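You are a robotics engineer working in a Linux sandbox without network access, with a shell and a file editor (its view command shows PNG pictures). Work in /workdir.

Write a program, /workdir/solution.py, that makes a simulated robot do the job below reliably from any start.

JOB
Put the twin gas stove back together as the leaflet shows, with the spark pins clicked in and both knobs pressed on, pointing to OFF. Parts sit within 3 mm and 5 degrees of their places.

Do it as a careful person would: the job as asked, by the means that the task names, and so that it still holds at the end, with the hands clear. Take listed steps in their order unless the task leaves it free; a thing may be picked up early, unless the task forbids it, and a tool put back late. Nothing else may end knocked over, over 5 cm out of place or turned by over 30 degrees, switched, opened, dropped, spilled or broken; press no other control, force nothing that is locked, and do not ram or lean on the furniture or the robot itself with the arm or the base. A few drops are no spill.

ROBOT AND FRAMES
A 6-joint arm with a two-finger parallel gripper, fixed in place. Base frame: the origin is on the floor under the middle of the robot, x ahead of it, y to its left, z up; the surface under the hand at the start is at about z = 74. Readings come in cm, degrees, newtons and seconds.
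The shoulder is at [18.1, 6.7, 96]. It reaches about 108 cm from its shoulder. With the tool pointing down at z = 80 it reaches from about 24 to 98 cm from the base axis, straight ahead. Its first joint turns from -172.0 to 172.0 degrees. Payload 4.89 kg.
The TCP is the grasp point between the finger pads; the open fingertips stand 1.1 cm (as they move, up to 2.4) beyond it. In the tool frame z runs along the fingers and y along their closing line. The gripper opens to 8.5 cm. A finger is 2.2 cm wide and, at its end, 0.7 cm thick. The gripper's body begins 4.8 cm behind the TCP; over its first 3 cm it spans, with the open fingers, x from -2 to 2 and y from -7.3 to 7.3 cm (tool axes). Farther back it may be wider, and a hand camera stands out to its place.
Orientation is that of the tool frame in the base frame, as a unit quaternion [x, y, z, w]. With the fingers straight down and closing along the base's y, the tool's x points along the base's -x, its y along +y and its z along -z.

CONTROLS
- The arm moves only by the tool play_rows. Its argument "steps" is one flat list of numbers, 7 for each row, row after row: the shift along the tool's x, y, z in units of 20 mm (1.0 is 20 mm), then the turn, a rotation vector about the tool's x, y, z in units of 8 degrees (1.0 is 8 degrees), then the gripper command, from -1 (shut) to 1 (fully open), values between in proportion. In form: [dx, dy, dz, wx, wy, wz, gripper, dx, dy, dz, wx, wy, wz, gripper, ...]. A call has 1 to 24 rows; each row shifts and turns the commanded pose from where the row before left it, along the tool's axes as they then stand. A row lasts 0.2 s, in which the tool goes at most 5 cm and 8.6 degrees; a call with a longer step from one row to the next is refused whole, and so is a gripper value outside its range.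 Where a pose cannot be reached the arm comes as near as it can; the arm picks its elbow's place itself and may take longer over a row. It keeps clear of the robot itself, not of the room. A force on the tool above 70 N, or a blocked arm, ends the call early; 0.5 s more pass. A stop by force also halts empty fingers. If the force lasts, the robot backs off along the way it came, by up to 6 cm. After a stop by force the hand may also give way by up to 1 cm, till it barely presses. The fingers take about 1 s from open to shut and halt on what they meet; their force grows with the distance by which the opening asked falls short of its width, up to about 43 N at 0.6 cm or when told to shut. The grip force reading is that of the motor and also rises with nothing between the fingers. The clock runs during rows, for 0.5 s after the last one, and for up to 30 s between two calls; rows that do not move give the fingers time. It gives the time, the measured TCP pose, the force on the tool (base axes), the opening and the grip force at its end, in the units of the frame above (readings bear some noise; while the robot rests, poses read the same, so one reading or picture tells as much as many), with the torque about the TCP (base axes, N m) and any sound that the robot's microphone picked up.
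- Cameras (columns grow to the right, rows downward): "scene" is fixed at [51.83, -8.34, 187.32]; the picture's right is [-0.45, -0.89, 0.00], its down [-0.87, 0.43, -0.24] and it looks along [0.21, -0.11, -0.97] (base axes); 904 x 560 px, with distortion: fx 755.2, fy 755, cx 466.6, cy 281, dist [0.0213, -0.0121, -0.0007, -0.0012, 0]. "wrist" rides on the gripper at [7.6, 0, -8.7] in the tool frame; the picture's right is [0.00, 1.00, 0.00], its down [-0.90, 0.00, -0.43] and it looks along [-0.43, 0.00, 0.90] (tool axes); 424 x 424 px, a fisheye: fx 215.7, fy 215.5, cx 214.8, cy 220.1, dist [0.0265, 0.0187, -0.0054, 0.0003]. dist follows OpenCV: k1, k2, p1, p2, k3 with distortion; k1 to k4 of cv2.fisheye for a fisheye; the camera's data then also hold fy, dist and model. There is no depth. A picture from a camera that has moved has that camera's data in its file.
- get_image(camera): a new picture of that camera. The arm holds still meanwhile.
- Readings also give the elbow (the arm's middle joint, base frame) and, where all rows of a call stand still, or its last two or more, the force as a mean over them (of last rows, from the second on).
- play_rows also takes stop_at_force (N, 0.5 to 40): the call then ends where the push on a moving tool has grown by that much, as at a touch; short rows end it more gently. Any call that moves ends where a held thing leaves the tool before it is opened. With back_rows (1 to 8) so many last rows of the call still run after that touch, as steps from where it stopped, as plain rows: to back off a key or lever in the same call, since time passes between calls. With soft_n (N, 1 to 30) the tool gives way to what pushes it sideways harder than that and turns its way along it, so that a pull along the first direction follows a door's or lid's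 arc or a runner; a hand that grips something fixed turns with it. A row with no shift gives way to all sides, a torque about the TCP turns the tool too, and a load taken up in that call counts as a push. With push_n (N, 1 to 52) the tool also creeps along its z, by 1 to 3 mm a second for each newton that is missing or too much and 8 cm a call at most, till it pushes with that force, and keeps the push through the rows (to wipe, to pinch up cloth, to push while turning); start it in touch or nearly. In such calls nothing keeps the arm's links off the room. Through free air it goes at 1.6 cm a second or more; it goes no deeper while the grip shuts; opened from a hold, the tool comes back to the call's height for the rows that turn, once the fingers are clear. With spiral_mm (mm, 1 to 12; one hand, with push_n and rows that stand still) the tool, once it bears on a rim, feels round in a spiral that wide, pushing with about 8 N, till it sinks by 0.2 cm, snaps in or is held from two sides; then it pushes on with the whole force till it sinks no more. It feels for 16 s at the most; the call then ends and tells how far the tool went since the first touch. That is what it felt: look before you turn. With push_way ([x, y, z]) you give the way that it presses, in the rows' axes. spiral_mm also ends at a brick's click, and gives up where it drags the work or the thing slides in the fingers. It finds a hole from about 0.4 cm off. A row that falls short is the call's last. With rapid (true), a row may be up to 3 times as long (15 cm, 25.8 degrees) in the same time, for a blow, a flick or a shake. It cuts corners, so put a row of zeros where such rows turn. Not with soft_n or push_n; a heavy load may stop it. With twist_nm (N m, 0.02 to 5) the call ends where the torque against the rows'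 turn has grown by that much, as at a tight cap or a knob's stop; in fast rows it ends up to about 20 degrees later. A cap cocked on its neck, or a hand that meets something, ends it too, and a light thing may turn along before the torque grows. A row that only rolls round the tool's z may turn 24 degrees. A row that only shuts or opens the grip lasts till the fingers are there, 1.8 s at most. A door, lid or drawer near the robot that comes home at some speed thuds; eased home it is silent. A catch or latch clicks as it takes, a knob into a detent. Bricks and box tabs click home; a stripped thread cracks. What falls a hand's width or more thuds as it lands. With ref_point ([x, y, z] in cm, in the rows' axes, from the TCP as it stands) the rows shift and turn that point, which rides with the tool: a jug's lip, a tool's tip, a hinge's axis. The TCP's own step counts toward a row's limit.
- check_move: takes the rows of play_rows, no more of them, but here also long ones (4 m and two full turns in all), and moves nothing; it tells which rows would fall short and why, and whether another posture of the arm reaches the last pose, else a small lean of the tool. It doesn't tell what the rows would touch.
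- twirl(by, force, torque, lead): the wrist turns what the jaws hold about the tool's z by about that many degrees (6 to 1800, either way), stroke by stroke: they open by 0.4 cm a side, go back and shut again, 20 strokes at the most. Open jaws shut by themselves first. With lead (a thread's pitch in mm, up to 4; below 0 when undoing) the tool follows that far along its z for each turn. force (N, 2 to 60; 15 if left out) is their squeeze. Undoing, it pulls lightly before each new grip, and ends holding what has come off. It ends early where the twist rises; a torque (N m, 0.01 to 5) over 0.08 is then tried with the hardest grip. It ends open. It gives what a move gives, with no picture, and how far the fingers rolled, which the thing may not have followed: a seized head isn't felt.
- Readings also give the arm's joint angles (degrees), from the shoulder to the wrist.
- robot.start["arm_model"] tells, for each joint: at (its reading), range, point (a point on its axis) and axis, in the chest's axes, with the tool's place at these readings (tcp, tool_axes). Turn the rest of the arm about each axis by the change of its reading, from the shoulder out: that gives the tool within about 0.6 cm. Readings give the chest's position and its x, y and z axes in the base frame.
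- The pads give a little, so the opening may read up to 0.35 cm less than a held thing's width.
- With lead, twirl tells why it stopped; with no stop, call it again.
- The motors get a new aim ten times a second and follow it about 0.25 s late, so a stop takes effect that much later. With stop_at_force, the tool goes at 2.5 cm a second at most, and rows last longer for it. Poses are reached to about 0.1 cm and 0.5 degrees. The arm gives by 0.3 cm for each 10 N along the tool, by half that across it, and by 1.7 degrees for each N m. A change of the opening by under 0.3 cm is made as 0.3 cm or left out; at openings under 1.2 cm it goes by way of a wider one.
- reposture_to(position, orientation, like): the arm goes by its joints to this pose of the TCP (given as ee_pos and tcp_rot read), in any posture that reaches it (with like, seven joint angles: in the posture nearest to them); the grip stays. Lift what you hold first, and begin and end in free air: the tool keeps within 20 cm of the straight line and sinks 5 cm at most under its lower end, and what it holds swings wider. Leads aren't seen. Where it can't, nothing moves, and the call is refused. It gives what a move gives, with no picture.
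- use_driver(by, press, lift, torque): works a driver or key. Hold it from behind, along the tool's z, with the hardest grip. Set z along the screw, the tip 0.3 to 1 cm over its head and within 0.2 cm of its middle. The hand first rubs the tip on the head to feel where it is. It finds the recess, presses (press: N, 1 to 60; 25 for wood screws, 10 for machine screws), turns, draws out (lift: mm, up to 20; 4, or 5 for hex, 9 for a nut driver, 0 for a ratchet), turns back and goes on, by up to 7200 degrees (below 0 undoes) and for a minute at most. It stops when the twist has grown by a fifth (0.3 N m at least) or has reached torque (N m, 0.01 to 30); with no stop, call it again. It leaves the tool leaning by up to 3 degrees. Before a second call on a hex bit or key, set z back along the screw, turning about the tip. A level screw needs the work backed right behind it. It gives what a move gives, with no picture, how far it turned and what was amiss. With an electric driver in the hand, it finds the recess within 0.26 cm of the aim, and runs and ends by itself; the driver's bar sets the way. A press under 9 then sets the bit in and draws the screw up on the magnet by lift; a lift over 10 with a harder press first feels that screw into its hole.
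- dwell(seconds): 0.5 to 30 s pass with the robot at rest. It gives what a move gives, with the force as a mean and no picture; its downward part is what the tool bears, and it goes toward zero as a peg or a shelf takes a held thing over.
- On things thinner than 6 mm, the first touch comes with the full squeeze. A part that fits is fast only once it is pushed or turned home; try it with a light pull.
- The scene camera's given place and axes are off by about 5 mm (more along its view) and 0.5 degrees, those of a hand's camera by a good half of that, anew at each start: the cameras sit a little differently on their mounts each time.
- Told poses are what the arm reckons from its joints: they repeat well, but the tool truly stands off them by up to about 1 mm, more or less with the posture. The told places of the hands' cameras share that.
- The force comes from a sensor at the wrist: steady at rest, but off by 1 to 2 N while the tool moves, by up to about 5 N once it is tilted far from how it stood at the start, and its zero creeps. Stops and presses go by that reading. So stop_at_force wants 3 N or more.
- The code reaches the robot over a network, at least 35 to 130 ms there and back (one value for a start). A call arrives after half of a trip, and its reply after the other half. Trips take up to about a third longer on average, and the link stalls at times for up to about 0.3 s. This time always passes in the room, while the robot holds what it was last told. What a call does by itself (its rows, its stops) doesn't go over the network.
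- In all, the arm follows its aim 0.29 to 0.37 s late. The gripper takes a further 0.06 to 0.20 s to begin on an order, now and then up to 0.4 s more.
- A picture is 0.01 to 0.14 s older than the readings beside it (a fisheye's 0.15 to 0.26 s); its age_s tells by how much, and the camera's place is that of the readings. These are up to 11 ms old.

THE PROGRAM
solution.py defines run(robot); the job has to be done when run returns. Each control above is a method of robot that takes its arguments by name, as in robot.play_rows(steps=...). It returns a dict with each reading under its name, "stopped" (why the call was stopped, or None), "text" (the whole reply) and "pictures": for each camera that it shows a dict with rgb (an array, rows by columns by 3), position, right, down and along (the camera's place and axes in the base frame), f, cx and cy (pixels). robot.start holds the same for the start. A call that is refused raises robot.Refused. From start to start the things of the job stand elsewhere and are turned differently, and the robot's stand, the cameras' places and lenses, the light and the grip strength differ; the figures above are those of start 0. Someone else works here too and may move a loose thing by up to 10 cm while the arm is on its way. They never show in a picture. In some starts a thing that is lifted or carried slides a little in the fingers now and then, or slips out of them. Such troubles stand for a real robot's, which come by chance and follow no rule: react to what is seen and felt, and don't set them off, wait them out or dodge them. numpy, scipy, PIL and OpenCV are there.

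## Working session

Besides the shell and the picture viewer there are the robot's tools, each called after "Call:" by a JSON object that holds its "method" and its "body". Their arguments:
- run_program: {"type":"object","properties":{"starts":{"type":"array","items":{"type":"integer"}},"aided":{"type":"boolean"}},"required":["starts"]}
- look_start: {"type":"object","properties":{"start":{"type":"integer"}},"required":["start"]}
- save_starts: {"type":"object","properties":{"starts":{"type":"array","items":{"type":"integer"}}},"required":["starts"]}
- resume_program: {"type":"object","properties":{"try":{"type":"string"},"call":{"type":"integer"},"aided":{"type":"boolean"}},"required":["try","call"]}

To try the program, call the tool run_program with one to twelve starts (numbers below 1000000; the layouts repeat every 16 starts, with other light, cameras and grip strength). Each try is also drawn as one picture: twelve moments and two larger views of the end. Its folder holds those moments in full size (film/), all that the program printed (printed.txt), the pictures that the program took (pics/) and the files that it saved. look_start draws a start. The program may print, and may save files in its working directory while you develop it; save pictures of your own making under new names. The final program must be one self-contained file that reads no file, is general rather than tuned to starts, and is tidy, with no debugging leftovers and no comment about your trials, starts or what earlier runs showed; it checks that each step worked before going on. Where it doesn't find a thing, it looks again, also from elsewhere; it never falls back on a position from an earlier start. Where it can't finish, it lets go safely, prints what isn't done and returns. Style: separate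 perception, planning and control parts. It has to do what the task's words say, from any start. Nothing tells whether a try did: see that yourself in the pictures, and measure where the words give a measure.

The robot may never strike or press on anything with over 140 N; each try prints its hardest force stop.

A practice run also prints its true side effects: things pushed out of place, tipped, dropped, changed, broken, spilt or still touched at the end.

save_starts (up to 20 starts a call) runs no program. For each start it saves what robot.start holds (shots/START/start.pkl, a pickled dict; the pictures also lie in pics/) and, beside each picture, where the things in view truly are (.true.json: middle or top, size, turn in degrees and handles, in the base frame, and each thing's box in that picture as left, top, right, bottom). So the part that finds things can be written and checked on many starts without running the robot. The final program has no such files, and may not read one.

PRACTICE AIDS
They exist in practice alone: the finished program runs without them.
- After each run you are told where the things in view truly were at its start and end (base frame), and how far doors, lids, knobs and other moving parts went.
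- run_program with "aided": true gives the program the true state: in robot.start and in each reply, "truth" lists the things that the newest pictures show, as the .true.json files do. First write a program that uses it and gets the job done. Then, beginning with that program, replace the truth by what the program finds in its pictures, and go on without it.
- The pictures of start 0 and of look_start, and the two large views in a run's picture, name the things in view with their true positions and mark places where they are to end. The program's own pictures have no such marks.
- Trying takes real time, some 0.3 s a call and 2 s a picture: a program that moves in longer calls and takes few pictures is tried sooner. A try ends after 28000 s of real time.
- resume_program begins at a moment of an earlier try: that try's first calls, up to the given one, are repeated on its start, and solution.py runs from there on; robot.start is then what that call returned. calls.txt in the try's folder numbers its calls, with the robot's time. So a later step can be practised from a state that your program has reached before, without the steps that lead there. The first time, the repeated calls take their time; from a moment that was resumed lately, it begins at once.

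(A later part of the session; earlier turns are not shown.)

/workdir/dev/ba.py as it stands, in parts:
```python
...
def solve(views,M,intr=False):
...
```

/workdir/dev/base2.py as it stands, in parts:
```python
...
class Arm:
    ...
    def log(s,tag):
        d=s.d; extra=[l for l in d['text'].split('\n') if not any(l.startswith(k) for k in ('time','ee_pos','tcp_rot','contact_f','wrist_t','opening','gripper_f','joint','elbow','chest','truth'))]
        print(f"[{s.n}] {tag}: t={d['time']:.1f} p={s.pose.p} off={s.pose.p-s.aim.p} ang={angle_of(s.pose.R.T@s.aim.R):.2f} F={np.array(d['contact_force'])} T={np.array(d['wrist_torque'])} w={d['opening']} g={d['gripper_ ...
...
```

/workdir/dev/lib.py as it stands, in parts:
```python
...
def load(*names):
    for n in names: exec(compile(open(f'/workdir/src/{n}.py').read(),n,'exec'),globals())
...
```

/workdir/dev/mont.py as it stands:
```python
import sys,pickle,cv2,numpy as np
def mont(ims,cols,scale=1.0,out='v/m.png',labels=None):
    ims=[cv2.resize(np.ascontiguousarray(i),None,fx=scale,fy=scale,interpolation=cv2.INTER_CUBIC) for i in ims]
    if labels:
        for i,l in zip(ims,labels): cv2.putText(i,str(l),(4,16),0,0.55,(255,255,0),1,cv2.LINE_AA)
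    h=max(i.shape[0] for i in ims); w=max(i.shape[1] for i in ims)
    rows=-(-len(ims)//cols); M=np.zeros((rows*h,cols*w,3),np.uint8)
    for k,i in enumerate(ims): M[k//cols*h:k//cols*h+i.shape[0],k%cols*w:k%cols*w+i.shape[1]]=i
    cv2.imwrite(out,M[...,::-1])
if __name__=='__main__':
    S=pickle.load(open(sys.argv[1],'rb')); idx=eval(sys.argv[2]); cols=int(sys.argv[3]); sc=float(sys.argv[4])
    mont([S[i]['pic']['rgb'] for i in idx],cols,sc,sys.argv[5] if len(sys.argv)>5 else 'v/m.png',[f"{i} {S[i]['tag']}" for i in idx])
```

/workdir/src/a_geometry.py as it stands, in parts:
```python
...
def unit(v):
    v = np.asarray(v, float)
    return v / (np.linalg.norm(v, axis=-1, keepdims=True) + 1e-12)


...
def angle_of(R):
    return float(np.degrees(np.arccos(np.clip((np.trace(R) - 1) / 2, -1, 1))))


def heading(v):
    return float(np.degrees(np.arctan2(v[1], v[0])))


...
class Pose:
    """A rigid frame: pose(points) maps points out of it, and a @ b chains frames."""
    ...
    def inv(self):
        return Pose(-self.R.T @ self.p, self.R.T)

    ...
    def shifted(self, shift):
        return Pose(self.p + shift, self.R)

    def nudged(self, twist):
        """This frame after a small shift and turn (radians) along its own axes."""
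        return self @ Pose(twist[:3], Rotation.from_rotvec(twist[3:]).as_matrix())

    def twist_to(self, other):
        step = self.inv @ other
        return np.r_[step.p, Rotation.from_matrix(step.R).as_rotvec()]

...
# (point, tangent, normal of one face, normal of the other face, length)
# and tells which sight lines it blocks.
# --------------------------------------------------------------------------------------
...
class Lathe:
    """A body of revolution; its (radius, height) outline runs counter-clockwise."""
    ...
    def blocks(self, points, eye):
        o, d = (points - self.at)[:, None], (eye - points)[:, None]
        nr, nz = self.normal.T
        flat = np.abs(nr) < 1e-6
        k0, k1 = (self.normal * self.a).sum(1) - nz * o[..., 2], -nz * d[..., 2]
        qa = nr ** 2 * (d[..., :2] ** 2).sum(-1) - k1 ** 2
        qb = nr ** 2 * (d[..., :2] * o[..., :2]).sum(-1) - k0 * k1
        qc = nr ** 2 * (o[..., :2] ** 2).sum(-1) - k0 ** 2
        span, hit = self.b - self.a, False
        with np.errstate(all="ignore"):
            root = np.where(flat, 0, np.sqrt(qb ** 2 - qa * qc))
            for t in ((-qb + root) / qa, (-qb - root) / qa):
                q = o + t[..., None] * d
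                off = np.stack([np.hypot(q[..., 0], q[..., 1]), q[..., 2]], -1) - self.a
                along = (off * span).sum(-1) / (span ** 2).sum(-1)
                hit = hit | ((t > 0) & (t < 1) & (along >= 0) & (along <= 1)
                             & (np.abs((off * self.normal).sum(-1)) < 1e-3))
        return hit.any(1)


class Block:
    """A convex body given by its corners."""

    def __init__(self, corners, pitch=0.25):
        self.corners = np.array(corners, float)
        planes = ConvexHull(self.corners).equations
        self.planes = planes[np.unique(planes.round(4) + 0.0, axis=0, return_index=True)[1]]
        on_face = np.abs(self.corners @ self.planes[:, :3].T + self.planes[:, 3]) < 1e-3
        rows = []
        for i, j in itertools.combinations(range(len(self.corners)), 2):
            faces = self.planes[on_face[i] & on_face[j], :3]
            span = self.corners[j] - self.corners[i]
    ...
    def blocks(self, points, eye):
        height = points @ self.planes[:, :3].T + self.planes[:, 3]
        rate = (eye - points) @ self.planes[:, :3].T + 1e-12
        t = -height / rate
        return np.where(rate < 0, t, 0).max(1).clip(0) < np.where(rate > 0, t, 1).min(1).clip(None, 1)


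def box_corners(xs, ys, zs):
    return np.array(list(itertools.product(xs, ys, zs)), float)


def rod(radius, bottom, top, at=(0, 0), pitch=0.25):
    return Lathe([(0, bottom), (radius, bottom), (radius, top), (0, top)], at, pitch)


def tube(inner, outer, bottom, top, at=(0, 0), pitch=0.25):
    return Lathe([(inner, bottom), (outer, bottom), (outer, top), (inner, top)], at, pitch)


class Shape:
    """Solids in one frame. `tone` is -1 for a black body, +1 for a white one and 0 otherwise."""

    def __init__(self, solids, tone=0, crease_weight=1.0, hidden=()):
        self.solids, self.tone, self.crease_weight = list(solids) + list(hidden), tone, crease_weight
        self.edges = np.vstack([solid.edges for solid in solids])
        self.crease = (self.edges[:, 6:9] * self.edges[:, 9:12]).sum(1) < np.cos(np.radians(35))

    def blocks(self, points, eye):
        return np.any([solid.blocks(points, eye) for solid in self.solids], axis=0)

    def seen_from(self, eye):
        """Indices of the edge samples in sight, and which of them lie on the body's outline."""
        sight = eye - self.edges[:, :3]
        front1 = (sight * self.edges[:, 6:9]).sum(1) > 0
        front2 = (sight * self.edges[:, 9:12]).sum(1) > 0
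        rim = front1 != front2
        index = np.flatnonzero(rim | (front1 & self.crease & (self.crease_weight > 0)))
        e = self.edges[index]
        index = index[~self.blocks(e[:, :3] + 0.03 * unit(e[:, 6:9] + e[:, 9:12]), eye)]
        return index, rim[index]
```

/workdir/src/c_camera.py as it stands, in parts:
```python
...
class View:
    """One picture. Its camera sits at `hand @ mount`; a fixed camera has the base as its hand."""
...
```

View /workdir/v/a.png

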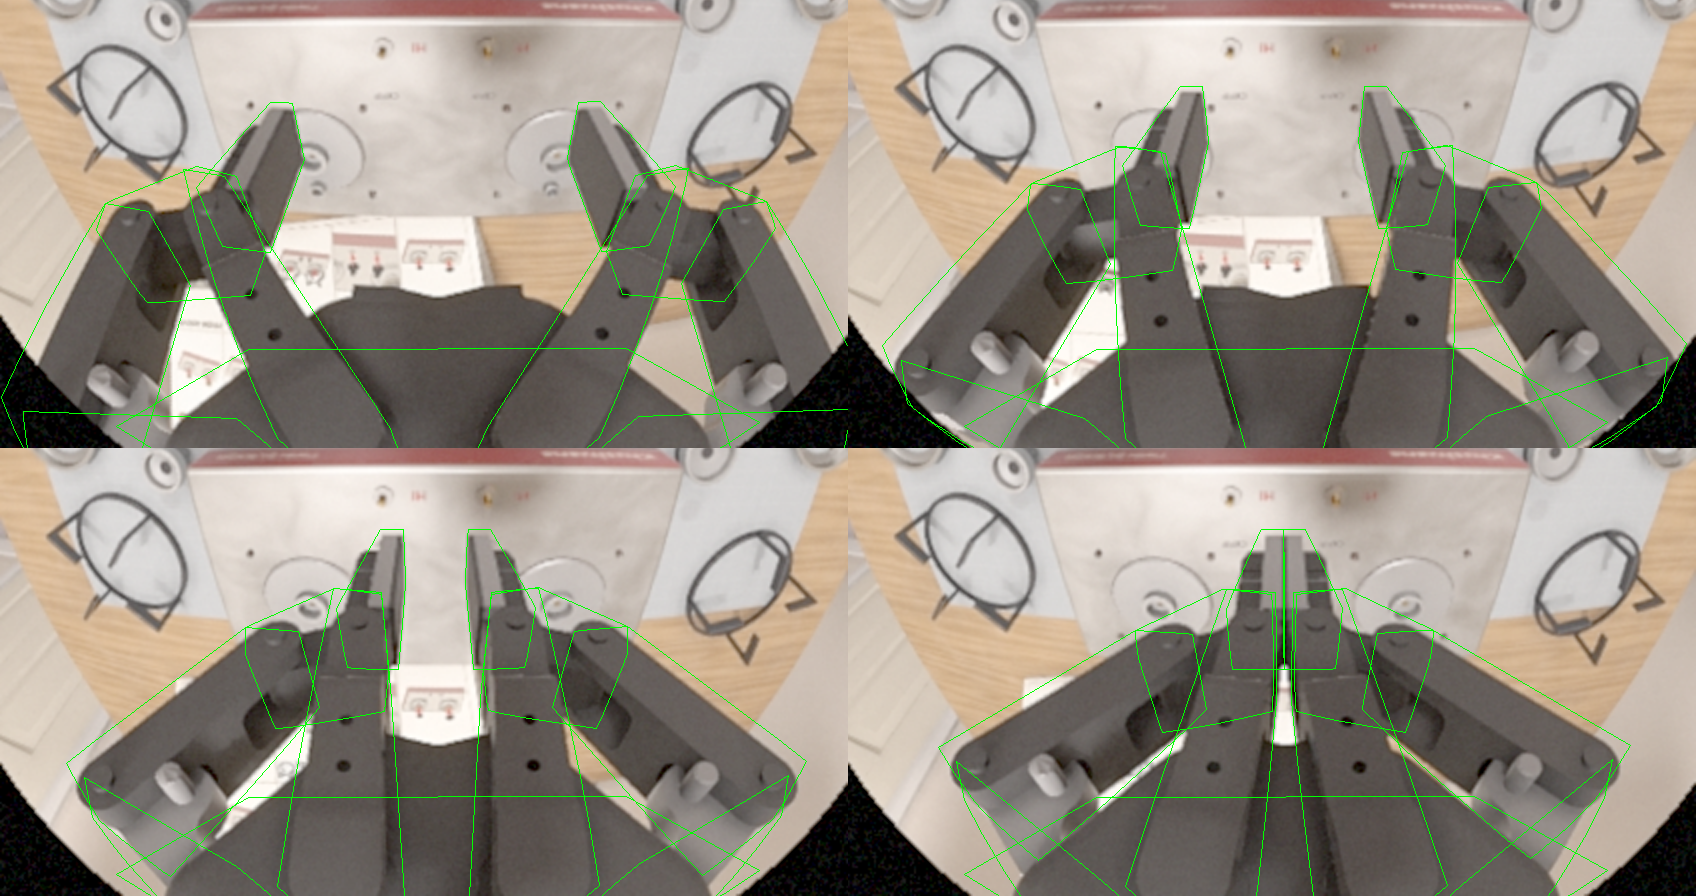

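```bash
cd /workdir; python - <<'EOF'
s=open('src/a_geometry.py').read()
s=s.replace('''        return hit.any(1)

''','''        return hit.any(1)

    def distance(self, points):
        """How far the points lie outside the body; negative inside."""
        q = points - self.at
        off = np.stack([np.hypot(q[:, 0], q[:, 1]), q[:, 2]], -1)[:, None] - self.a
        span = self.b - self.a
        share = (off * span).sum(-1) / (span ** 2).sum(-1)
        gaps = np.linalg.norm(off - share.clip(0, 1)[..., None] * span, axis=-1)
        level = off[..., 1] / np.where(span[:, 1] == 0, 1e-9, span[:, 1])
        crossings = ((level >= 0) & (level < 1) & (off[..., 0] < level * span[:, 0])).sum(1)
        return gaps[:, (self.a[:, 0] > 0) | (self.b[:, 0] > 0)].min(1) * np.where(crossings % 2, -1, 1)

''')
s=s.replace('''np.where(rate > 0, t, 1).min(1).clip(None, 1)

''','''np.where(rate > 0, t, 1).min(1).clip(None, 1)

    def distance(self, points):
        return (points @ self.planes[:, :3].T + self.planes[:, 3]).max(1)

''')
s=s.replace('''# and tells which sight lines it blocks.''','''# and tells which sight lines it blocks and how far points are from it.''')
s=s.replace('''def rod(''','''def prism_corners(half_width, outline):
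    """Corners of a (y, z) outline drawn out along x."""
    return np.array([(x, y, z) for x in (-half_width, half_width) for y, z in outline])


def rod(''')
i=s.index('class Shape:')
s=s[:i]+'''class Shape:
    """Solids in one frame. The `hidden` ones take up room but give no edges."""

    def __init__(self, solids, material=None, hidden=()):
        self.solids, self.material = list(solids) + list(hidden), material
        self.edges = np.vstack([solid.edges for solid in solids])
        self.crease = (self.edges[:, 6:9] * self.edges[:, 9:12]).sum(1) < np.cos(np.radians(35))
        self.points = np.vstack([solid.edges[:, :3] for solid in self.solids])
        self.centre = (self.points.min(0) + self.points.max(0)) / 2
        self.radius = np.linalg.norm(self.points - self.centre, axis=1).max()

    def blocks(self, points, eye):
        return np.any([solid.blocks(points, eye) for solid in self.solids], axis=0)

    def distance(self, points):
        return np.min([solid.distance(points) for solid in self.solids], axis=0)

    def seen_from(self, eye):
        """Indices of the edge samples in sight, and which of them lie on the body's outline."""
        sight = eye - self.edges[:, :3]
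        front1 = (sight * self.edges[:, 6:9]).sum(1) > 0
        front2 = (sight * self.edges[:, 9:12]).sum(1) > 0
        rim = front1 != front2
        index = np.flatnonzero(rim | (front1 & self.crease & (self.material != "black")))
        e = self.edges[index]
        index = index[~self.blocks(e[:, :3] + 0.03 * unit(e[:, 6:9] + e[:, 9:12]), eye)]
        return index, rim[index]
'''
open('src/a_geometry.py','w').write(s)
EOF
cat > src/b_models.py <<'EOF'


# ======================================================================================
# Models of the stove, its parts and the gripper
# The stove's frame has x to its right, y to its back and z up from the board under it.
# A part's frame has its origin in the middle of its foot.
# ======================================================================================

TABLE_LEVEL = 74.0                  # a first guess; the pictures refine it
BOARD_THICKNESS = 1.1
BOARD_AT = Pose((0, -6, 0))         # the board in the stove's frame, also a first guess
PLATE = 5.8                         # height of the stove's top plate
SIDES = {"left": -1, "right": 1}


def burner_at(side):
    return 10.5 * side, 2.0


def socket_at(side):
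    return 10.5 * side, 5.71


def spindle_at(side):
    return 3.78 * side, -8.11


def studs_at(side):
    return burner_at(side) + 4.8 * np.array([(-1, -1), (-1, 1), (1, -1), (1, 1)])


def stove_edges():
    solids = [Block(box_corners((-19.96, 19.96), (-10.46, 10.46), (1.38, 5.47)), 0.5)]
    for side, bore in ((-1, 1.17), (1, 0.96)):
        solids += [rod(4.55, PLATE, 6.06, burner_at(side), 0.35), tube(bore, 1.5, 6.06, 7.24, burner_at(side)),
                   rod(0.79, PLATE, 6.05, spindle_at(side)), rod(0.26, 6.05, 6.92, spindle_at(side))]
        solids += [rod(0.31, PLATE, 5.86, at) for at in studs_at(side)]
    return Shape(solids)


def stove_bulk():
    solids = [Block(box_corners((-20, 20), (-10.5, 10.5), (0, PLATE)), 1), Block(box_corners((20, 21.2), (4, 9), (2, 5)))]
    for side in SIDES.values():
        solids += [rod(4.55, PLATE, 6.2, burner_at(side)), rod(1.5, 6.2, 7.24, burner_at(side)),
                   rod(0.68, 6.2, 7.2, socket_at(side)), rod(0.3, PLATE, 7.2, spindle_at(side))]
        solids += [rod(0.3, PLATE, 6.55, at) for at in studs_at(side)]
    return Shape(solids)


STOVE = stove_edges()
STOVE_BULK = stove_bulk()
PIN_BLOCK = Block(box_corners((-4.2, 4.2), (-12.4, -9.6), (0, 1.35)))
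PIN_HOLES = [(-2.2, -11.0, 0), (2.2, -11.0, 0)]
BOARD = Shape([Block(box_corners((-43.88, 43.88), (-16.85, 16.85), (-0.02, 0)), 0.8), PIN_BLOCK])
BOARD_BULK = Shape([Block(box_corners((-44, 44), (-17, 17), (-BOARD_THICKNESS, 0)), 1), PIN_BLOCK])
TABLE_BULK = Shape([Block(box_corners((-200, 200), (-200, 200), (-100, -BOARD_THICKNESS)), 100)])
LEAFLET_ROOM = Shape([Block(prism_corners(42, [(13, -1), (60, -1), (60, 26), (19, 26)]) + [17, 0, 0], 10)])


class Pinch:
    """A way to hold a part: the pads close along `across` on both sides of `centre`."""

    def __init__(self, centre, across, width, reach):
        self.centre, self.across, self.width = np.array(centre, float), unit(across), width
        self.reach = reach          # how far the fingertips should go past the centre

    def round_about(self, angles):
        return [Pinch(turn(Z, a) @ self.centre, turn(Z, a) @ self.across, self.width, self.reach) for a in angles]


class Kind:
    """A kind of part. It looks the same after a turn by `period` degrees; 0 is for round ones."""

    def __init__(self, name, shape, pinches, period=0, push=0):
        self.name, self.shape, self.pinches, self.period = name, shape, pinches, period
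        self.push = push            # newtons that click it home, or 0 where it only lies in its seat
        self.width = np.hypot(*shape.points[:, :2].T).max()


def spark_pin():
    shape = Shape([rod(0.4, 0, 3.15)], "ceramic", hidden=[rod(0.08, 3.15, 3.8)])
    return Kind("spark pin", shape, Pinch((0, 0, 2.55), X, 0.8, 0.7).round_about(range(0, 180, 15)), push=28)


def drip_dish():
    outline = [(4.62, 0), (5.85, 0), (6.05, 1.1), (6.3, 1.1), (6.3, 1.28), (5.8, 1.28), (5.72, 0.23), (4.62, 0.23)]
    pinches = Pinch((5.97, 0, 1.0), X, 0.62, 0.52).round_about(range(0, 360, 15))
    return Kind("drip dish", Shape([Lathe(outline, pitch=0.4)], "steel"), pinches)


def burner_cup(size, radius, spigot):
    outline = [(0, 0), (spigot, 0), (spigot, 0.8), (1.5, 0.8), (radius, 1.62), (radius, 2.86),
               (radius - 0.4, 2.86), (radius - 0.49, 2.03), (0, 2.03)]
    shape = Shape([Lathe(outline), rod(0.64, 2.03, 2.05)], "steel")
    return Kind(size + " burner cup", shape, Pinch((0, 0, 2.25), X, 2 * radius, 0.8).round_about(range(0, 180, 15)))


def flame_ring(size, radius, bore):
    outline = [(bore, 0), (radius - 0.7, 0), (radius - 0.6, 0.5), (radius, 0.5), (radius, 1.7), (bore, 1.7)]
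    pinches = Pinch((0, 0, 1.1), X, 2 * radius, 0.65).round_about(range(0, 180, 15))
    return Kind(size + " flame ring", Shape([Lathe(outline)], "brass"), pinches)


def burner_top(size, radius, spigot):
    outline = [(0, 0), (spigot - 0.15, 0), (spigot, 0.6), (radius, 0.6), (radius, 1.33), (0.6 * radius, 1.5), (0, 1.57)]
    pinches = Pinch((0, 0, 0.97), X, 2 * radius, 0.6).round_about(range(0, 180, 15))
    return Kind(size + " burner top", Shape([Lathe(outline)], "black"), pinches)


def stove_knob():
    shape = Shape([rod(1.78, 0, 0.45), Block(box_corners((-0.59, 0.59), (-1.61, 1.61), (0.45, 2.15)))], "black")
    return Kind("stove knob", shape, [Pinch((0, 0, 1.4), X, 1.25, 0.8)], period=360, push=48)


def pan_support():
    solids = [tube(7.27, 7.76, 0, 0.58, pitch=0.4)]
    for R in (turn(Z, a) for a in range(45, 360, 90)):
        solids += [Block(box_corners((3.49, 7.92), (-0.2, 0.2), (4.96, 6.12)) @ R.T, 0.35),
                   Block(box_corners((7.41, 7.92), (-0.2, 0.2), (0.58, 4.96)) @ R.T, 0.35)]
    pinches = [Pinch((r, 0, 5.55), Y, 0.52, 0.95).round_about(range(45, 360, 90)) for r in (5.6, 6.8)]
    return Kind("pan support", Shape(solids, "black"), sum(pinches, []), period=90)


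PIN, DISH, KNOB, SUPPORT = spark_pin(), drip_dish(), stove_knob(), pan_support()
CUPS = {-1: burner_cup("large", 2.9, 0.98), 1: burner_cup("small", 2.2, 0.75)}
RINGS = {-1: flame_ring("large", 2.9, 1.79), 1: flame_ring("small", 2.2, 1.08)}
TOPS = {-1: burner_top("large", 2.67, 1.65), 1: burner_top("small", 1.98, 0.98)}
POINTER = np.array([(0, y, 2.2) for y in np.linspace(0.45, 1.2, 6)])    # the white line on a knob


class Step:
    """One line of the leaflet: a part of this kind goes to `seat`, a pose in the stove's frame."""

    def __init__(self, kind, side_name, at, height):
        self.kind, self.side, self.seat = kind, SIDES[side_name], Pose((*at, height))
        self.name = f"{kind.name} on the {side_name}"


def leaflet_steps():
    rows = [(PIN, socket_at, 6.3), (DISH, burner_at, PLATE), (CUPS, burner_at, 6.42), (RINGS, burner_at, 8.72),
            (TOPS, burner_at, 9.84), (KNOB, spindle_at, 6.1), (SUPPORT, burner_at, PLATE)]
    return [Step(kinds[side] if isinstance(kinds, dict) else kinds, name, at(side), height)
            for kinds, at, height in rows for name, side in SIDES.items()]


FULL_OPENING = 8.5


def linkage(opening):
    """How far a finger's link points sideways and forwards."""
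    sideways = 3.76 - (FULL_OPENING - opening) / 2
    return sideways, np.sqrt(5.715 ** 2 - sideways ** 2)


def fingertip(opening):
    """How far the fingertips stand beyond the TCP."""
    return 1.1 + 0.945 * (linkage(opening)[1] - linkage(FULL_OPENING)[1])


def gripper_pieces(opening):
    """Corners of the gripper's convex pieces in the tool's frame."""
    tip, y = fingertip(opening), opening / 2
    swing = np.arctan2(*linkage(opening)) - np.arctan2(*linkage(FULL_OPENING)) + 0.12
    knee_y, knee_z = 3.06 + 3.2 * np.cos(swing), -8.35 - 3.2 * np.sin(swing)
    finger = [prism_corners(1.1, [(y, tip), (y + 0.68, tip), (y + 0.68, tip - 3.8), (y, tip - 3.8)]),
              prism_corners(0.8, [(y + 0.6, tip - 0.3), (y + 1.25, tip - 1), (y + 1.4, tip - 3.8), (y + 0.6, tip - 3.8)]),
              prism_corners(1.95, [(y + 0.2, tip - 4.2), (y + 1.3, tip - 4.1), (2.2, -8), (0.6, -7.7)]),
              prism_corners(1.4, [(y + 0.3, tip - 3.6), (y + 1.5, tip - 3.6), (y + 3.3, tip - 5),
                                  (knee_y + 0.9, knee_z), (knee_y, knee_z - 0.8), (2, -9), (y + 0.3, tip - 5)])]
    palm = np.vstack([prism_corners(3.6, [(-2.2, -6.4), (2.2, -6.4)]), prism_corners(3.8, [(-3.8, -8.6), (3.8, -8.6)])])
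    return [palm] + [piece * (1, side, 1) for piece in finger for side in (-1, 1)]
EOF
cat > src/g_control.py <<'EOF'


# ======================================================================================
# Control
# ======================================================================================


class Arm:
    """The arm and its gripper. `aim` is the pose last commanded and `pose` the one last read."""

    def __init__(self, robot):
        self.robot = robot
        self.joints = Kinematics(robot.start)
        self._read(robot.start)
        self.aim, self.asked_opening = self.pose, min(self.opening, FULL_OPENING)
        self.nominal_mount = self._nominal_mount(robot.start["pictures"]["wrist"])
        self.mount = Pose(self.nominal_mount.p, self.nominal_mount.R)
        self.sounds = ""

    def _read(self, reply):
        self.pose = Pose(reply["ee_pos"], Rotation.from_quat(reply["tcp_rot"]).as_matrix())
        self.opening, self.stopped = reply["opening"], reply["stopped"]
        self.force = np.array(reply.get("mean force", reply["contact_force"]))

    def _nominal_mount(self, picture):
        return self.pose.inv @ camera_pose(picture)

    def view_of(self, picture):
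        if picture.get("model") != "fisheye":
            return View(picture, Pose(), camera_pose(picture))
        hand = Pose(self.pose.p, camera_pose(picture).R @ self.nominal_mount.R.T)
        return View(picture, hand, self.mount, self.opening)

    def look(self, camera="wrist"):
        return self.view_of(self.robot.get_image(camera=camera)["pictures"][camera])

    def _play(self, poses, **options):
        """Command one pose a row. Tells whether all rows ran."""
        for first in range(0, len(poses), 24):
            steps = []
            for pose in poses[first:first + 24]:
                twist = self.aim.twist_to(pose)
                steps += [*twist[:3] / 2, *np.degrees(twist[3:]) / 8, 2 * self.asked_opening / FULL_OPENING - 1]
                self.aim = pose
            reply = self.robot.play_rows(steps=[float(value) for value in steps], **options)
            self._read(reply)
            self.sounds += str(reply.get("heard", ""))
            if self.stopped:
                self.aim = self.pose
                return False
        return True

    def move(self, *poses, pace=4.0):
        """Go through the poses in free air and come to rest. Tells whether the tool got there."""
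        rows = []
        for start, end in zip((self.aim,) + poses, poses):
            rows += self.joints.between(start, end, pace)
        if not self._play(rows + [poses[-1]] * 2):
            return False
        drift = self.aim.twist_to(self.pose)
        if np.linalg.norm(drift[:3]) > 0.15 or np.linalg.norm(drift[3:]) > np.radians(0.7):
            self.aim = self.pose
            return self._play(self.joints.between(self.aim, poses[-1], pace) + [poses[-1]] * 2)
        return True

    def feel_to(self, pose, newtons, pace=0.25):
        """Go towards the pose until something is met. Tells whether it was."""
        return not self._play(self.joints.between(self.aim, pose, pace) + [pose], stop_at_force=newtons)

    def set_opening(self, opening):
        self.asked_opening = min(opening, FULL_OPENING)
        self._play([self.aim])
EOF
python - <<'EOF'
import pickle,numpy as np
from scipy.spatial.transform import Rotation as R
for i in range(16):
    s=pickle.load(open(f'/workdir/shots/{i}/start.pkl','rb')); p=s['pictures']['wrist']; m=s['arm_model']
    T=R.from_quat(s['tcp_rot']).as_matrix(); A=np.array([p['right'],p['down'],p['along']]).T
    print(i,(T.T@(np.array(p['position'])-s['ee_pos'])).round(2),(T.T@A)[:,2].round(4),s['chest position'],m['point'][0],s['tcp_rot'], s['pictures']['scene'].get('model'))
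print(p['right'],p['position'])
EOF
```

```text
0 [ 7.64 -0.06 -8.64] [-4.313e-01 -7.000e-04  9.022e-01] [-0.02, 0.02, 96.01] [6.0, 0.0, 0.0] [0.0, 1.0, 0.0, 0.0] radial
1 [ 7.61 -0.1  -8.64] [-4.301e-01 -1.000e-04  9.028e-01] [0.0, -0.0, 96.02] [6.0, 0.0, 0.0] [0.0, 1.0, 0.0, 0.0] radial
2 [ 7.59 -0.06 -8.64] [-4.299e-01  9.000e-04  9.029e-01] [0.01, -0.01, 95.99] [6.0, 0.0, 0.0] [0.0, 1.0, 0.0, 0.001] radial
3 [ 7.63 -0.1  -8.63] [-0.4299 -0.001   0.9029] [-0.01, 0.0, 96.0] [6.0, 0.0, 0.0] [0.0, 1.0, 0.0, 0.0] radial
4 [ 7.75 -0.04 -8.64] [-0.4314 -0.001   0.9021] [-0.02, 0.0, 96.0] [6.0, 0.0, 0.0] [0.001, 1.0, 0.0, 0.0] radial
5 [ 7.6   0.11 -8.6 ] [-0.4319 -0.0011  0.9019] [-0.01, -0.01, 96.0] [6.0, 0.0, 0.0] [0.0, 1.0, 0.0, -0.001] radial
6 [ 7.66 -0.09 -8.62] [-0.4305 -0.0023  0.9026] [0.0, 0.01, 96.01] [6.0, 0.0, 0.0] [0.0, 1.0, 0.0, 0.0] radial
7 [ 7.59 -0.09 -8.62] [-4.295e-01 -6.000e-04  9.031e-01] [-0.01, -0.01, 95.99] [6.0, 0.0, 0.0] [0.0, 1.0, 0.0, 0.0] radial
8 [ 7.69 -0.03 -8.63] [-4.294e-01 -9.000e-04  9.031e-01] [-0.01, 0.01, 96.0] [6.0, 0.0, 0.0] [-0.001, 1.0, 0.0, 0.001] radial
9 [ 7.57 -0.04 -8.6 ] [-0.431   0.0017  0.9023] [-0.0, -0.01, 96.0] [6.0, 0.0, 0.0] [0.0, 1.0, 0.0, 0.0] radial
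10 [ 7.64 -0.09 -8.62] [-4.304e-01 -7.000e-04  9.026e-01] [-0.0, 0.01, 96.01] [6.0, 0.0, 0.0] [0.0, 1.0, 0.0, 0.002] radial
11 [ 7.59  0.08 -8.62] [-4.308e-01 -8.000e-04  9.024e-01] [-0.02, 0.01, 96.01] [6.0, 0.0, 0.0] [0.0, 1.0, -0.001, 0.0] radial
12 [ 7.54 -0.01 -8.66] [-4.285e-01  4.000e-04  9.035e-01] [0.01, 0.0, 96.01] [6.0, 0.0, 0.0] [-0.001, 1.0, 0.0, 0.0] radial
13 [ 7.75 -0.04 -8.64] [-4.304e-01  8.000e-04  9.027e-01] [0.01, 0.01, 96.0] [6.0, 0.0, 0.0] [0.0, 1.0, 0.001, 0.0] radial
14 [ 7.66  0.09 -8.62] [-4.303e-01  3.000e-04  9.027e-01] [0.01, 0.01, 96.01] [6.0, 0.0, 0.0] [0.0, 1.0, -0.001, 0.001] radial
15 [ 7.7   0.01 -8.59] [-0.4308 -0.0015  0.9024] [0.01, 0.0, 96.0] [6.0, 0.0, 0.0] [0.0, 1.0, 0.001, 0.0] radial
[2.e-04 1.e+00 5.e-04] [ 23.31 -38.   120.8 ]
```

```bash
cd /workdir; cat > src/c_camera.py <<'EOF'


# ======================================================================================
# Perception: pictures, and fitting shapes to their edges
# ======================================================================================

EDGE_SLOPE = 0.04       # change of log brightness per pixel at which an edge counts half


def camera_pose(picture):
    axes = np.array([picture["right"], picture["down"], picture["along"]]).T
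    return Pose(picture["position"], Rotation.from_matrix(axes).as_matrix())


class View:
    """One picture. Its camera sits at `hand @ mount`; a fixed camera has the base as its hand."""

    def __init__(self, picture, hand, mount, opening=None):
        self.hand, self.mount, self.opening = hand, mount, opening
        self.focal = np.array([picture["f"], picture.get("fy", picture["f"])])
        self.centre = np.array([picture["cx"], picture["cy"]])
        self.dist = np.r_[picture.get("dist", []), np.zeros(5)]
        self.fisheye = picture.get("model") == "fisheye"
        rgb = cv2.GaussianBlur(picture["rgb"].astype(np.float32), (0, 0), 0.6)
        red, green, blue = np.moveaxis(np.log(rgb + 20), 2, 0)
        chroma = cv2.GaussianBlur(np.dstack([red - green, green - blue]), (0, 0), 0.6)
        self.tones = np.dstack([(red + 2 * green + blue) / 4, chroma])
        self.clear = self._clear_pixels()

    @property
    def camera(self):
        return self.hand @ self.mount

    def project(self, q):
        """Pixels of points given in the camera's frame."""
        k = self.dist
        if self.fisheye:
            r = np.hypot(q[..., 0], q[..., 1]) + 1e-9
            t = np.arctan2(r, q[..., 2])
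            t2 = np.minimum(t * t, 2.0)
            xy = q[..., :2] * (t * (1 + t2 * (k[0] + t2 * (k[1] + t2 * (k[2] + t2 * k[3])))) / r)[..., None]
        else:
            a, b = np.moveaxis(q[..., :2] / np.maximum(q[..., 2:], 1e-3), -1, 0)
            r2 = np.minimum(a * a + b * b, 2.0)
            s = 1 + r2 * (k[0] + r2 * (k[1] + r2 * k[4]))
            xy = np.stack([a * s + 2 * k[2] * a * b + k[3] * (r2 + 2 * a * a),
                           b * s + k[2] * (r2 + 2 * b * b) + 2 * k[3] * a * b], -1)
        return xy * self.focal + self.centre

    def pixels(self, points):
        return self.project(self.camera.inv(points))

    def shows(self, pixels):
        return sample(self.clear, pixels) == 255

    def _clear_pixels(self):
        """Mask of the pixels that show the room rather than the lens's rim or the gripper."""
        height, width = self.tones.shape[:2]
        clear = np.zeros((height, width), np.uint8)
        clear[2:-2, 2:-2] = 255
        if self.fisheye:
            rows, columns = np.mgrid[:height, :width]
            clear[np.hypot(columns - self.centre[0], rows - self.centre[1]) > 1.09 * self.focal[0]] = 0
        if self.opening is not None:
            for corners in gripper_pieces(self.opening):
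                hull = cv2.convexHull(self.project(self.mount.inv(corners)).round().astype(np.int32))
                cv2.fillConvexPoly(clear, hull, 0)
        return cv2.erode(clear, np.ones((7, 7), np.uint8))


def sample(image, pixels):
    """The image at a list or a grid of pixels."""
    if not len(pixels):
        return np.zeros(pixels.shape[:-1] + image.shape[2:], image.dtype)
    if pixels.ndim == 2:
        return sample(image, pixels[:, None])[:, 0]
    return cv2.remap(image, pixels.astype(np.float32), None, cv2.INTER_LINEAR)


class Body:
    """A shape at a pose in the base frame."""

    def __init__(self, shape, pose):
        self.shape, self.pose = shape, pose

    @property
    def centre(self):
        return self.pose(self.shape.centre)

    def hides(self, points, eye):
        """Which of the points the body hides from the eye."""
        points, eye = self.pose.inv(points), self.pose.inv(eye)
        near = np.linalg.norm(np.cross(unit(points - eye), self.shape.centre - eye), axis=1) < self.shape.radius
        if near.any():
            near[near] = self.shape.blocks(points[near], eye)
        return near


class Trace:
    """The edges of a body as one view should show them, and the picture's edges near them."""

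    def __init__(self, body, view, blockers=(), reach=2):
        self.view, self.camera = view, view.camera
        index, rim = body.shape.seen_from(body.pose.inv(self.camera.p))
        edges, to_camera = body.shape.edges[index], self.camera.inv @ body.pose
        q = to_camera(edges[:, :3])
        pixel = view.project(q)
        keep = view.shows(pixel) & (q[:, 2] > 1)
        for other in blockers:
            if other is not body:
                keep[keep] = ~other.hides(body.pose(edges[keep, :3]), self.camera.p)
        self.in_sight = keep.sum() / max(len(keep), 1)
        edges, self.rim, self.q, self.pixel = edges[keep], rim[keep], q[keep], pixel[keep]
        jacobian = np.stack([view.project(self.q + 1e-4 * e) - self.pixel for e in np.eye(3)], -1) / 1e-4
        along = np.einsum("nij,nj->ni", jacobian, edges[:, 3:6] @ to_camera.R.T)
        outward = np.einsum("nij,nj->ni", jacobian, (edges[:, 6:9] + edges[:, 9:12]) @ to_camera.R.T)
        self.normal = unit(along[:, ::-1] * [1, -1])
        self.normal *= np.where((self.normal * outward).sum(1) < 0, -1, 1)[:, None]
        self.pull = np.einsum("ni,nij->nj", self.normal, jacobian)
        self.weight = np.minimum(np.linalg.norm(along, axis=1) * edges[:, 12] / 3, 1.5)
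        self._find_edges(reach, dark_inside=body.shape.material == "black")

    def _find_edges(self, reach, dark_inside):
        """Note the offsets and strengths of the edges within `reach` pixels across each sample."""
        steps = np.arange(-reach - 1, reach + 1.1, 0.5)
        across = self.pixel[:, None] + steps[:, None] * self.normal[:, None]
        side = self.normal[:, None, ::-1] * [1, -1]
        profile = sum(sample(self.view.tones, across + k * side) for k in (-1, 0, 1)) / 3
        slope = profile[:, 2:] - profile[:, :-2]
        size = np.linalg.norm(slope, axis=2)
        before, here, after = size[:, :-2], size[:, 1:-1], size[:, 2:]
        peak = (here > before) & (here >= after) & self.view.shows(across[:, 2:-2])
        self.offsets = steps[2:-2] + 0.25 * (before - after) / np.minimum(before - 2 * here + after, -1e-9) * peak
        self.strengths = peak * here ** 2 / (here ** 2 + EDGE_SLOPE ** 2)
        self.strengths *= np.sqrt(here / (size.max(1, keepdims=True) + 1e-9))
        if dark_inside:
            self.strengths *= np.where(slope[:, 1:-1, 0] < 0, 0.2, 1)

    def match(self, moved, sigma):
        """Where the samples should go, and how much each counts, once they have moved by `moved`."""
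        odds = self.strengths * np.exp(-0.5 * ((self.offsets - moved[:, None]) / sigma) ** 2)
        total = odds.sum(1)
        return (odds * self.offsets).sum(1) / (total + 1e-9), self.weight * total / (total + 0.25)

    def support(self):
        """Per sample, from 0 to 1: how well an edge of the picture lies on it."""
        return (self.strengths * np.exp(-0.5 * (self.offsets / 0.9) ** 2)).max(1)

    def tones_beside(self, offset):
        """The picture's tones this many pixels outside the body's outline."""
        return sample(self.view.tones, (self.pixel + offset * self.normal)[self.rim])

    def by_twist(self, frame):
        """Pixels that each sample moves across its edge per twist of the body along with this frame."""
        to_camera = self.camera.inv @ frame
        pull = self.pull @ to_camera.R
        return np.hstack([pull, np.cross(to_camera.inv(self.q), pull)])


def agreement(body, views, blockers=()):
    """From 0 to 1: how much of the body's edges the views show where they should be."""
    traces = [Trace(body, view, blockers) for view in views]
    return sum(t.support() @ t.weight for t in traces) / (sum(t.weight.sum() for t in traces) + 2)


def slack(x, y, z, about_x, about_y, about_z):
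    """How far a fit may be expected to shift and turn a body."""
    return np.maximum(np.r_[x, y, z, np.radians([about_x, about_y, about_z])], 1e-5)


def fit(loose, views, sigmas, blockers=(), mount=None):
    """Move bodies till their edges lie on those in the views; `sigmas` are the rounds' catching ranges in pixels.

    `loose` lists (body, frame, slack in that frame). A given camera mount is corrected along with them.
    """
    stiffness = np.concatenate([room for _, _, room in loose] + [slack(0.5, 0.5, 0.7, 0.7, 0.7, 0.7)]) ** -2
    gone = np.zeros(len(stiffness))
    for sigma in sigmas:
        rows = []
        for (k, (body, frame, _)), view in itertools.product(enumerate(loose), views):
            trace = Trace(body, view, blockers, int(2.5 * sigma + 1))
            jacobian = np.zeros((len(trace.pixel), len(gone)))
            jacobian[:, 6 * k:6 * k + 6] = trace.by_twist(frame.nudged(gone[6 * k:6 * k + 6]))
            if view.mount is mount:
                jacobian[:, -6:] = -trace.by_twist(trace.camera)
            rows.append((trace, jacobian))
        step = np.zeros(len(gone))
        for _ in range(4):
            normal, target = np.diag(stiffness), -stiffness * gone
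            for trace, jacobian in rows:
                offsets, weights = trace.match(jacobian @ step, sigma)
                weighted = jacobian.T * weights / max(sigma, 1)
                normal, target = normal + weighted @ jacobian, target + weighted @ offsets
            step = np.linalg.solve(normal, target)
        for k, (body, frame, _) in enumerate(loose):
            now = frame.nudged(gone[6 * k:6 * k + 6])
            body.pose = now.nudged(step[6 * k:6 * k + 6]) @ now.inv @ body.pose
        if mount is not None:
            better = mount.nudged(step[-6:])
            mount.p, mount.R = better.p, better.R
        gone += step
EOF
cat > src/d_search.py <<'EOF'


# ======================================================================================
# Perception: searching for things
# ======================================================================================


class EdgeStack:
    """The edges that views agree on, as doubled-angle directions on level planes over an area of a frame."""

    def __init__(self, views, frame, low, high, cell, blur=0.0):
        self.low, self.cell = np.array(low, float), np.array(cell, float)
        xs, ys, zs = (np.arange(a, b + c / 2, c) for a, b, c in zip(low, high, cell))
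        self.votes = np.zeros((len(xs), len(ys), len(zs)), np.complex64)
        counts = np.full(self.votes.shape, 0.3, np.float32)
        for view in views:
            to_camera = view.camera.inv @ frame
            eye = to_camera.inv.p
            reach = 1.3 * (eye[2] - zs[0])
            window = np.ix_(np.abs(xs - eye[0]) < reach, np.abs(ys - eye[1]) < reach)
            if min(window[0].size, window[1].size) < 8:
                continue
            plane = np.stack(np.broadcast_arrays(xs[window[0]], ys[window[1]], 0), -1)
            for k, z in enumerate(zs):
                votes, weights = self._plane_votes(view, to_camera(plane + z * Z).astype(np.float32), plane + z * Z - eye, blur)
                self.votes[window + (k,)] += votes * weights
                counts[window + (k,)] += weights
        self.votes /= counts

    def _plane_votes(self, view, q, sight, blur):
        pixels = view.project(q)
        tones = sample(view.tones, pixels)
        slope = cv2.Sobel(tones, -1, 0, 1, scale=1 / 8) + 1j * cv2.Sobel(tones, -1, 1, 0, scale=1 / 8)
        votes = (slope ** 2).sum(2) / ((np.abs(slope) ** 2).sum(2) + (1.2 * EDGE_SLOPE) ** 2)
        if blur:
            votes = cv2.GaussianBlur(votes.real, (0, 0), blur / self.cell[0]) \
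                + 1j * cv2.GaussianBlur(votes.imag, (0, 0), blur / self.cell[0])
        return votes, view.shows(pixels) * unit(sight)[..., 2] ** 4

    def score(self, bodies, positions, most=120):
        """How well the bodies' edges, as seen from above, agree with the stack when shifted to each position."""
        rows = []
        for body in bodies:
            edges = body.shape.edges[body.shape.seen_from(body.pose.inv(body.centre + 60 * Z))[0]]
            tangents = edges[:, 3:6] @ body.pose.R.T
            rows.append(np.c_[body.pose(edges[:, :3]), tangents[:, :2] * np.sqrt(edges[:, 12:])])
        rows = np.vstack(rows)
        rows = rows[np.linspace(0, len(rows) - 1, min(most, len(rows))).astype(int)]
        wanted = (-(rows[:, 3] - 1j * rows[:, 4]) ** 2).astype(np.complex64)
        cells = ((positions - self.low) / self.cell).round().astype(int)
        offsets = (rows[:, :3] / self.cell).round().astype(int)
        inside = ((cells + offsets.min(0) >= 0) & (cells + offsets.max(0) < self.votes.shape)).all(1)
        strides = np.array(self.votes.strides) // self.votes.itemsize
        starts, flat = cells[inside] @ strides, self.votes.ravel()
        scores = np.zeros(len(positions))
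        scores[inside] = sum((flat[starts + offset] * want).real for offset, want in zip(offsets @ strides, wanted))
        return scores / np.abs(wanted).sum()


def grid(xs, ys, step, z=0.0):
    return np.array(list(itertools.product(np.arange(*xs, step), np.arange(*ys, step), [z])))


def peaks(scored, apart, count):
    """The best of (score, pose) pairs that lie apart from one another."""
    chosen = []
    for score, pose in sorted(scored, key=lambda pair: -pair[0]):
        if len(chosen) < count and all(apart(pose, other) for _, other in chosen):
            chosen.append((score, pose))
    return chosen


def guess_stove(views):
    """Likely poses of the stove with their scores, the best first."""
    level = Pose((0, 0, TABLE_LEVEL + BOARD_THICKNESS))
    stack = EdgeStack(views, level, (-40, -130, 0), (160, 130, PLATE), (0.3, 0.3, PLATE), blur=0.5)
    places, scored = grid((20, 105), (-75, 75), 1.0), []
    for yaw in range(0, 360, 3):
        turned = Pose(R=turn(Z, yaw))
        scores = stack.score([Body(STOVE, turned)], places, 110) + stack.score([Body(BOARD, turned @ BOARD_AT)], places, 70)
        scored += [(scores[i], level @ turned.shifted(places[i])) for i in np.argsort(scores)[-3:]]
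    return peaks(scored, lambda a, b: np.linalg.norm(a.p - b.p) > 4 or angle_of(a.R.T @ b.R) > 15, 4)
EOF
cat > dev/lib.py <<'EOF'
import sys,os,pickle,glob,time,json
sys.path.insert(0,'/workdir/dev')
from mont import mont
for _n in sorted(glob.glob('/workdir/src/*.py')): exec(compile(open(_n).read(),_n,'exec'),globals())
np.set_printoptions(precision=2, suppress=True, linewidth=170)
MOUNT0=Pose([7.62,0,-8.63],Rotation.from_matrix(np.array([[0,-0.9028,-0.4301],[1,0,0],[0,-0.4301,0.9028]])).as_matrix())
def shot_view(s,mount=MOUNT0):
    p=s['pic']
    v=View(p,Pose(s['p'],camera_pose(p).R@MOUNT0.R.T),mount,s['opening']) if p['model']=='fisheye' else View(p,Pose(),camera_pose(p))
    v.rgb=p['rgb']; return v
def overlay(view,bodies,scale=3,centre=None,half=80,gamma=0.7,blockers=()):
    im=(255*(view.rgb/255.)**gamma).astype(np.uint8); x0=y0=0
    if centre is not None:
        c=view.pixels(np.array(centre,float)); x0=int(np.clip(c[0]-half,0,im.shape[1]-2*half)); y0=int(np.clip(c[1]-half,0,im.shape[0]-2*half)); im=im[y0:y0+2*half,x0:x0+2*half]
    im=cv2.resize(im,None,fx=scale,fy=scale,interpolation=cv2.INTER_CUBIC)
    for b in bodies:
        t=Trace(b,view,blockers)
        if not len(t.pixel): continue
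        for p,k in zip(t.pixel,t.support()):
            cv2.circle(im,tuple(int(v) for v in np.round(((p-[x0,y0]+.5)*scale-.5)*16)),14,(int(255*(1-k)),int(255*k),0),-1,cv2.LINE_AA,4)
    return im
def rect(view,o,ex,ey,w,px=480,gamma=0.8,step=0.5,norm=True):
    u=(np.arange(px)+.5)/px*w-w/2
    P=np.asarray(o,float)+u[None,:,None]*np.asarray(ex,float)-u[:,None,None]*np.asarray(ey,float)
    im=cv2.remap(view.rgb,view.pixels(P).astype(np.float32),None,cv2.INTER_CUBIC).astype(float)
    if norm: lo,hi=np.percentile(im,[0.5,99.5]); im=np.clip((im-lo)/(hi-lo),0,1)*255
    return (255*(im/255.)**gamma).astype(np.uint8)
RS=turn(Z,-135)
PINS={0:(70.35,-18.05),2:(66.8,-14.5),3:(59.75,-7.45),4:(56.2,-18.05),5:(66.8,-7.45),6:(63.25,-3.85),8:(59.75,-7.45),9:(63.25,-18.05),10:(49.15,-11),11:(56.2,-25.1),12:(56.2,-11)}
EOF
cat > dev/t_stove.py <<'EOF'
from lib import *
for i in map(int,sys.argv[1:]):
    s=pickle.load(open(f'shots/{i}/start.pkl','rb'))
    V=[shot_view(dict(pic=s['pictures'][c],p=s['ee_pos'],opening=8.5)) for c in ('scene','wrist')]
    out=[]
    for vv in (V[:1],V):
        t=time.time(); g=guess_stove(vv)
        out.append(' '.join(f"{sc:.2f}@{p.p[0]:.0f},{p.p[1]:.0f},{heading(p.R[:,0]):.0f}" for sc,p in g[:3]))
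    print(i,f'{time.time()-t:.1f}s',out, (np.r_[PINS[i%16],0]+RS@[0,17,0])[:2] if i%16 in PINS else '',flush=True)
EOF
python dev/t_stove.py $(seq 0 15)
```

```text
0 3.8s ['0.48@82,-30,-135 0.30@83,-31,45 0.28@74,-22,45', '0.49@82,-30,-135 0.30@83,-31,45 0.27@73,-20,42'] [ 82.37 -30.07]
1 3.7s ['0.54@72,-34,-135 0.34@63,-25,45 0.26@73,-35,51', '0.54@72,-34,-135 0.34@63,-25,45 0.31@72,-34,45'] 
2 3.8s ['0.51@79,-27,-135 0.28@70,-17,42 0.26@79,-27,45', '0.50@79,-27,-135 0.27@70,-17,42 0.26@79,-27,45'] [ 78.82 -26.52]
3 3.8s ['0.50@72,-20,-135 0.28@72,-20,45 0.26@56,-34,-141', '0.51@72,-20,-135 0.29@72,-20,45 0.28@63,-11,45'] [ 71.77 -19.47]
4 3.9s ['0.43@68,-31,-135 0.28@69,-31,45 0.26@53,-45,-141', '0.47@68,-30,-135 0.30@69,-31,45 0.25@53,-45,-141'] [ 68.22 -30.07]
5 3.9s ['0.47@78,-18,-135 0.29@79,-19,45 0.26@70,-10,45', '0.47@78,-19,-135 0.29@79,-19,45 0.25@62,-35,42'] [ 78.82 -19.47]
6 3.8s ['0.60@76,-17,-135 0.32@76,-17,45 0.29@68,-8,45', '0.59@76,-17,-135 0.32@76,-17,45 0.29@67,-8,45'] [ 75.27 -15.87]
7 3.6s ['0.57@72,-18,-135 0.31@72,-18,45 0.30@63,-9,45', '0.57@72,-18,-135 0.31@63,-10,45 0.29@72,-18,45'] 
8 3.6s ['0.28@72,-20,-135 0.19@63,-11,45 0.14@42,-42,135', '0.32@72,-20,-135 0.25@63,-11,45 0.19@72,-20,45'] [ 71.77 -19.47]
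9 3.4s ['0.15@74,-29,-138 0.14@85,2,45 0.11@70,16,-132', '0.27@74,-29,-138 0.22@65,-19,45 0.18@76,-31,42'] [ 75.27 -30.07]
10 3.5s ['0.26@62,-23,-135 0.15@54,-14,45 0.15@81,6,-36', '0.33@61,-23,-135 0.21@62,-23,45 0.18@52,-13,42'] [ 61.17 -23.02]
11 3.8s ['0.42@70,-36,-135 0.29@70,-36,45 0.27@61,-27,45', '0.43@70,-35,-135 0.30@70,-36,45 0.25@61,-27,45'] [ 68.22 -37.12]
12 3.9s ['0.50@68,-21,-135 0.29@69,-21,45 0.26@60,-12,45', '0.46@68,-21,-135 0.27@69,-21,45 0.25@60,-13,45'] [ 68.22 -23.02]
13 3.9s ['0.42@69,-23,-135 0.26@69,-23,48 0.20@52,-40,42', '0.42@69,-23,-135 0.28@69,-23,48 0.16@59,-36,57'] 
14 4.0s ['0.46@61,-23,-135 0.29@61,-23,45 0.29@52,-14,42', '0.50@61,-23,-135 0.32@61,-23,45 0.29@52,-14,42'] 
15 3.8s ['0.48@72,-27,-135 0.31@72,-27,45 0.21@92,-1,-45', '0.51@72,-27,-135 0.35@72,-27,45 0.21@92,-1,-45'] 
```

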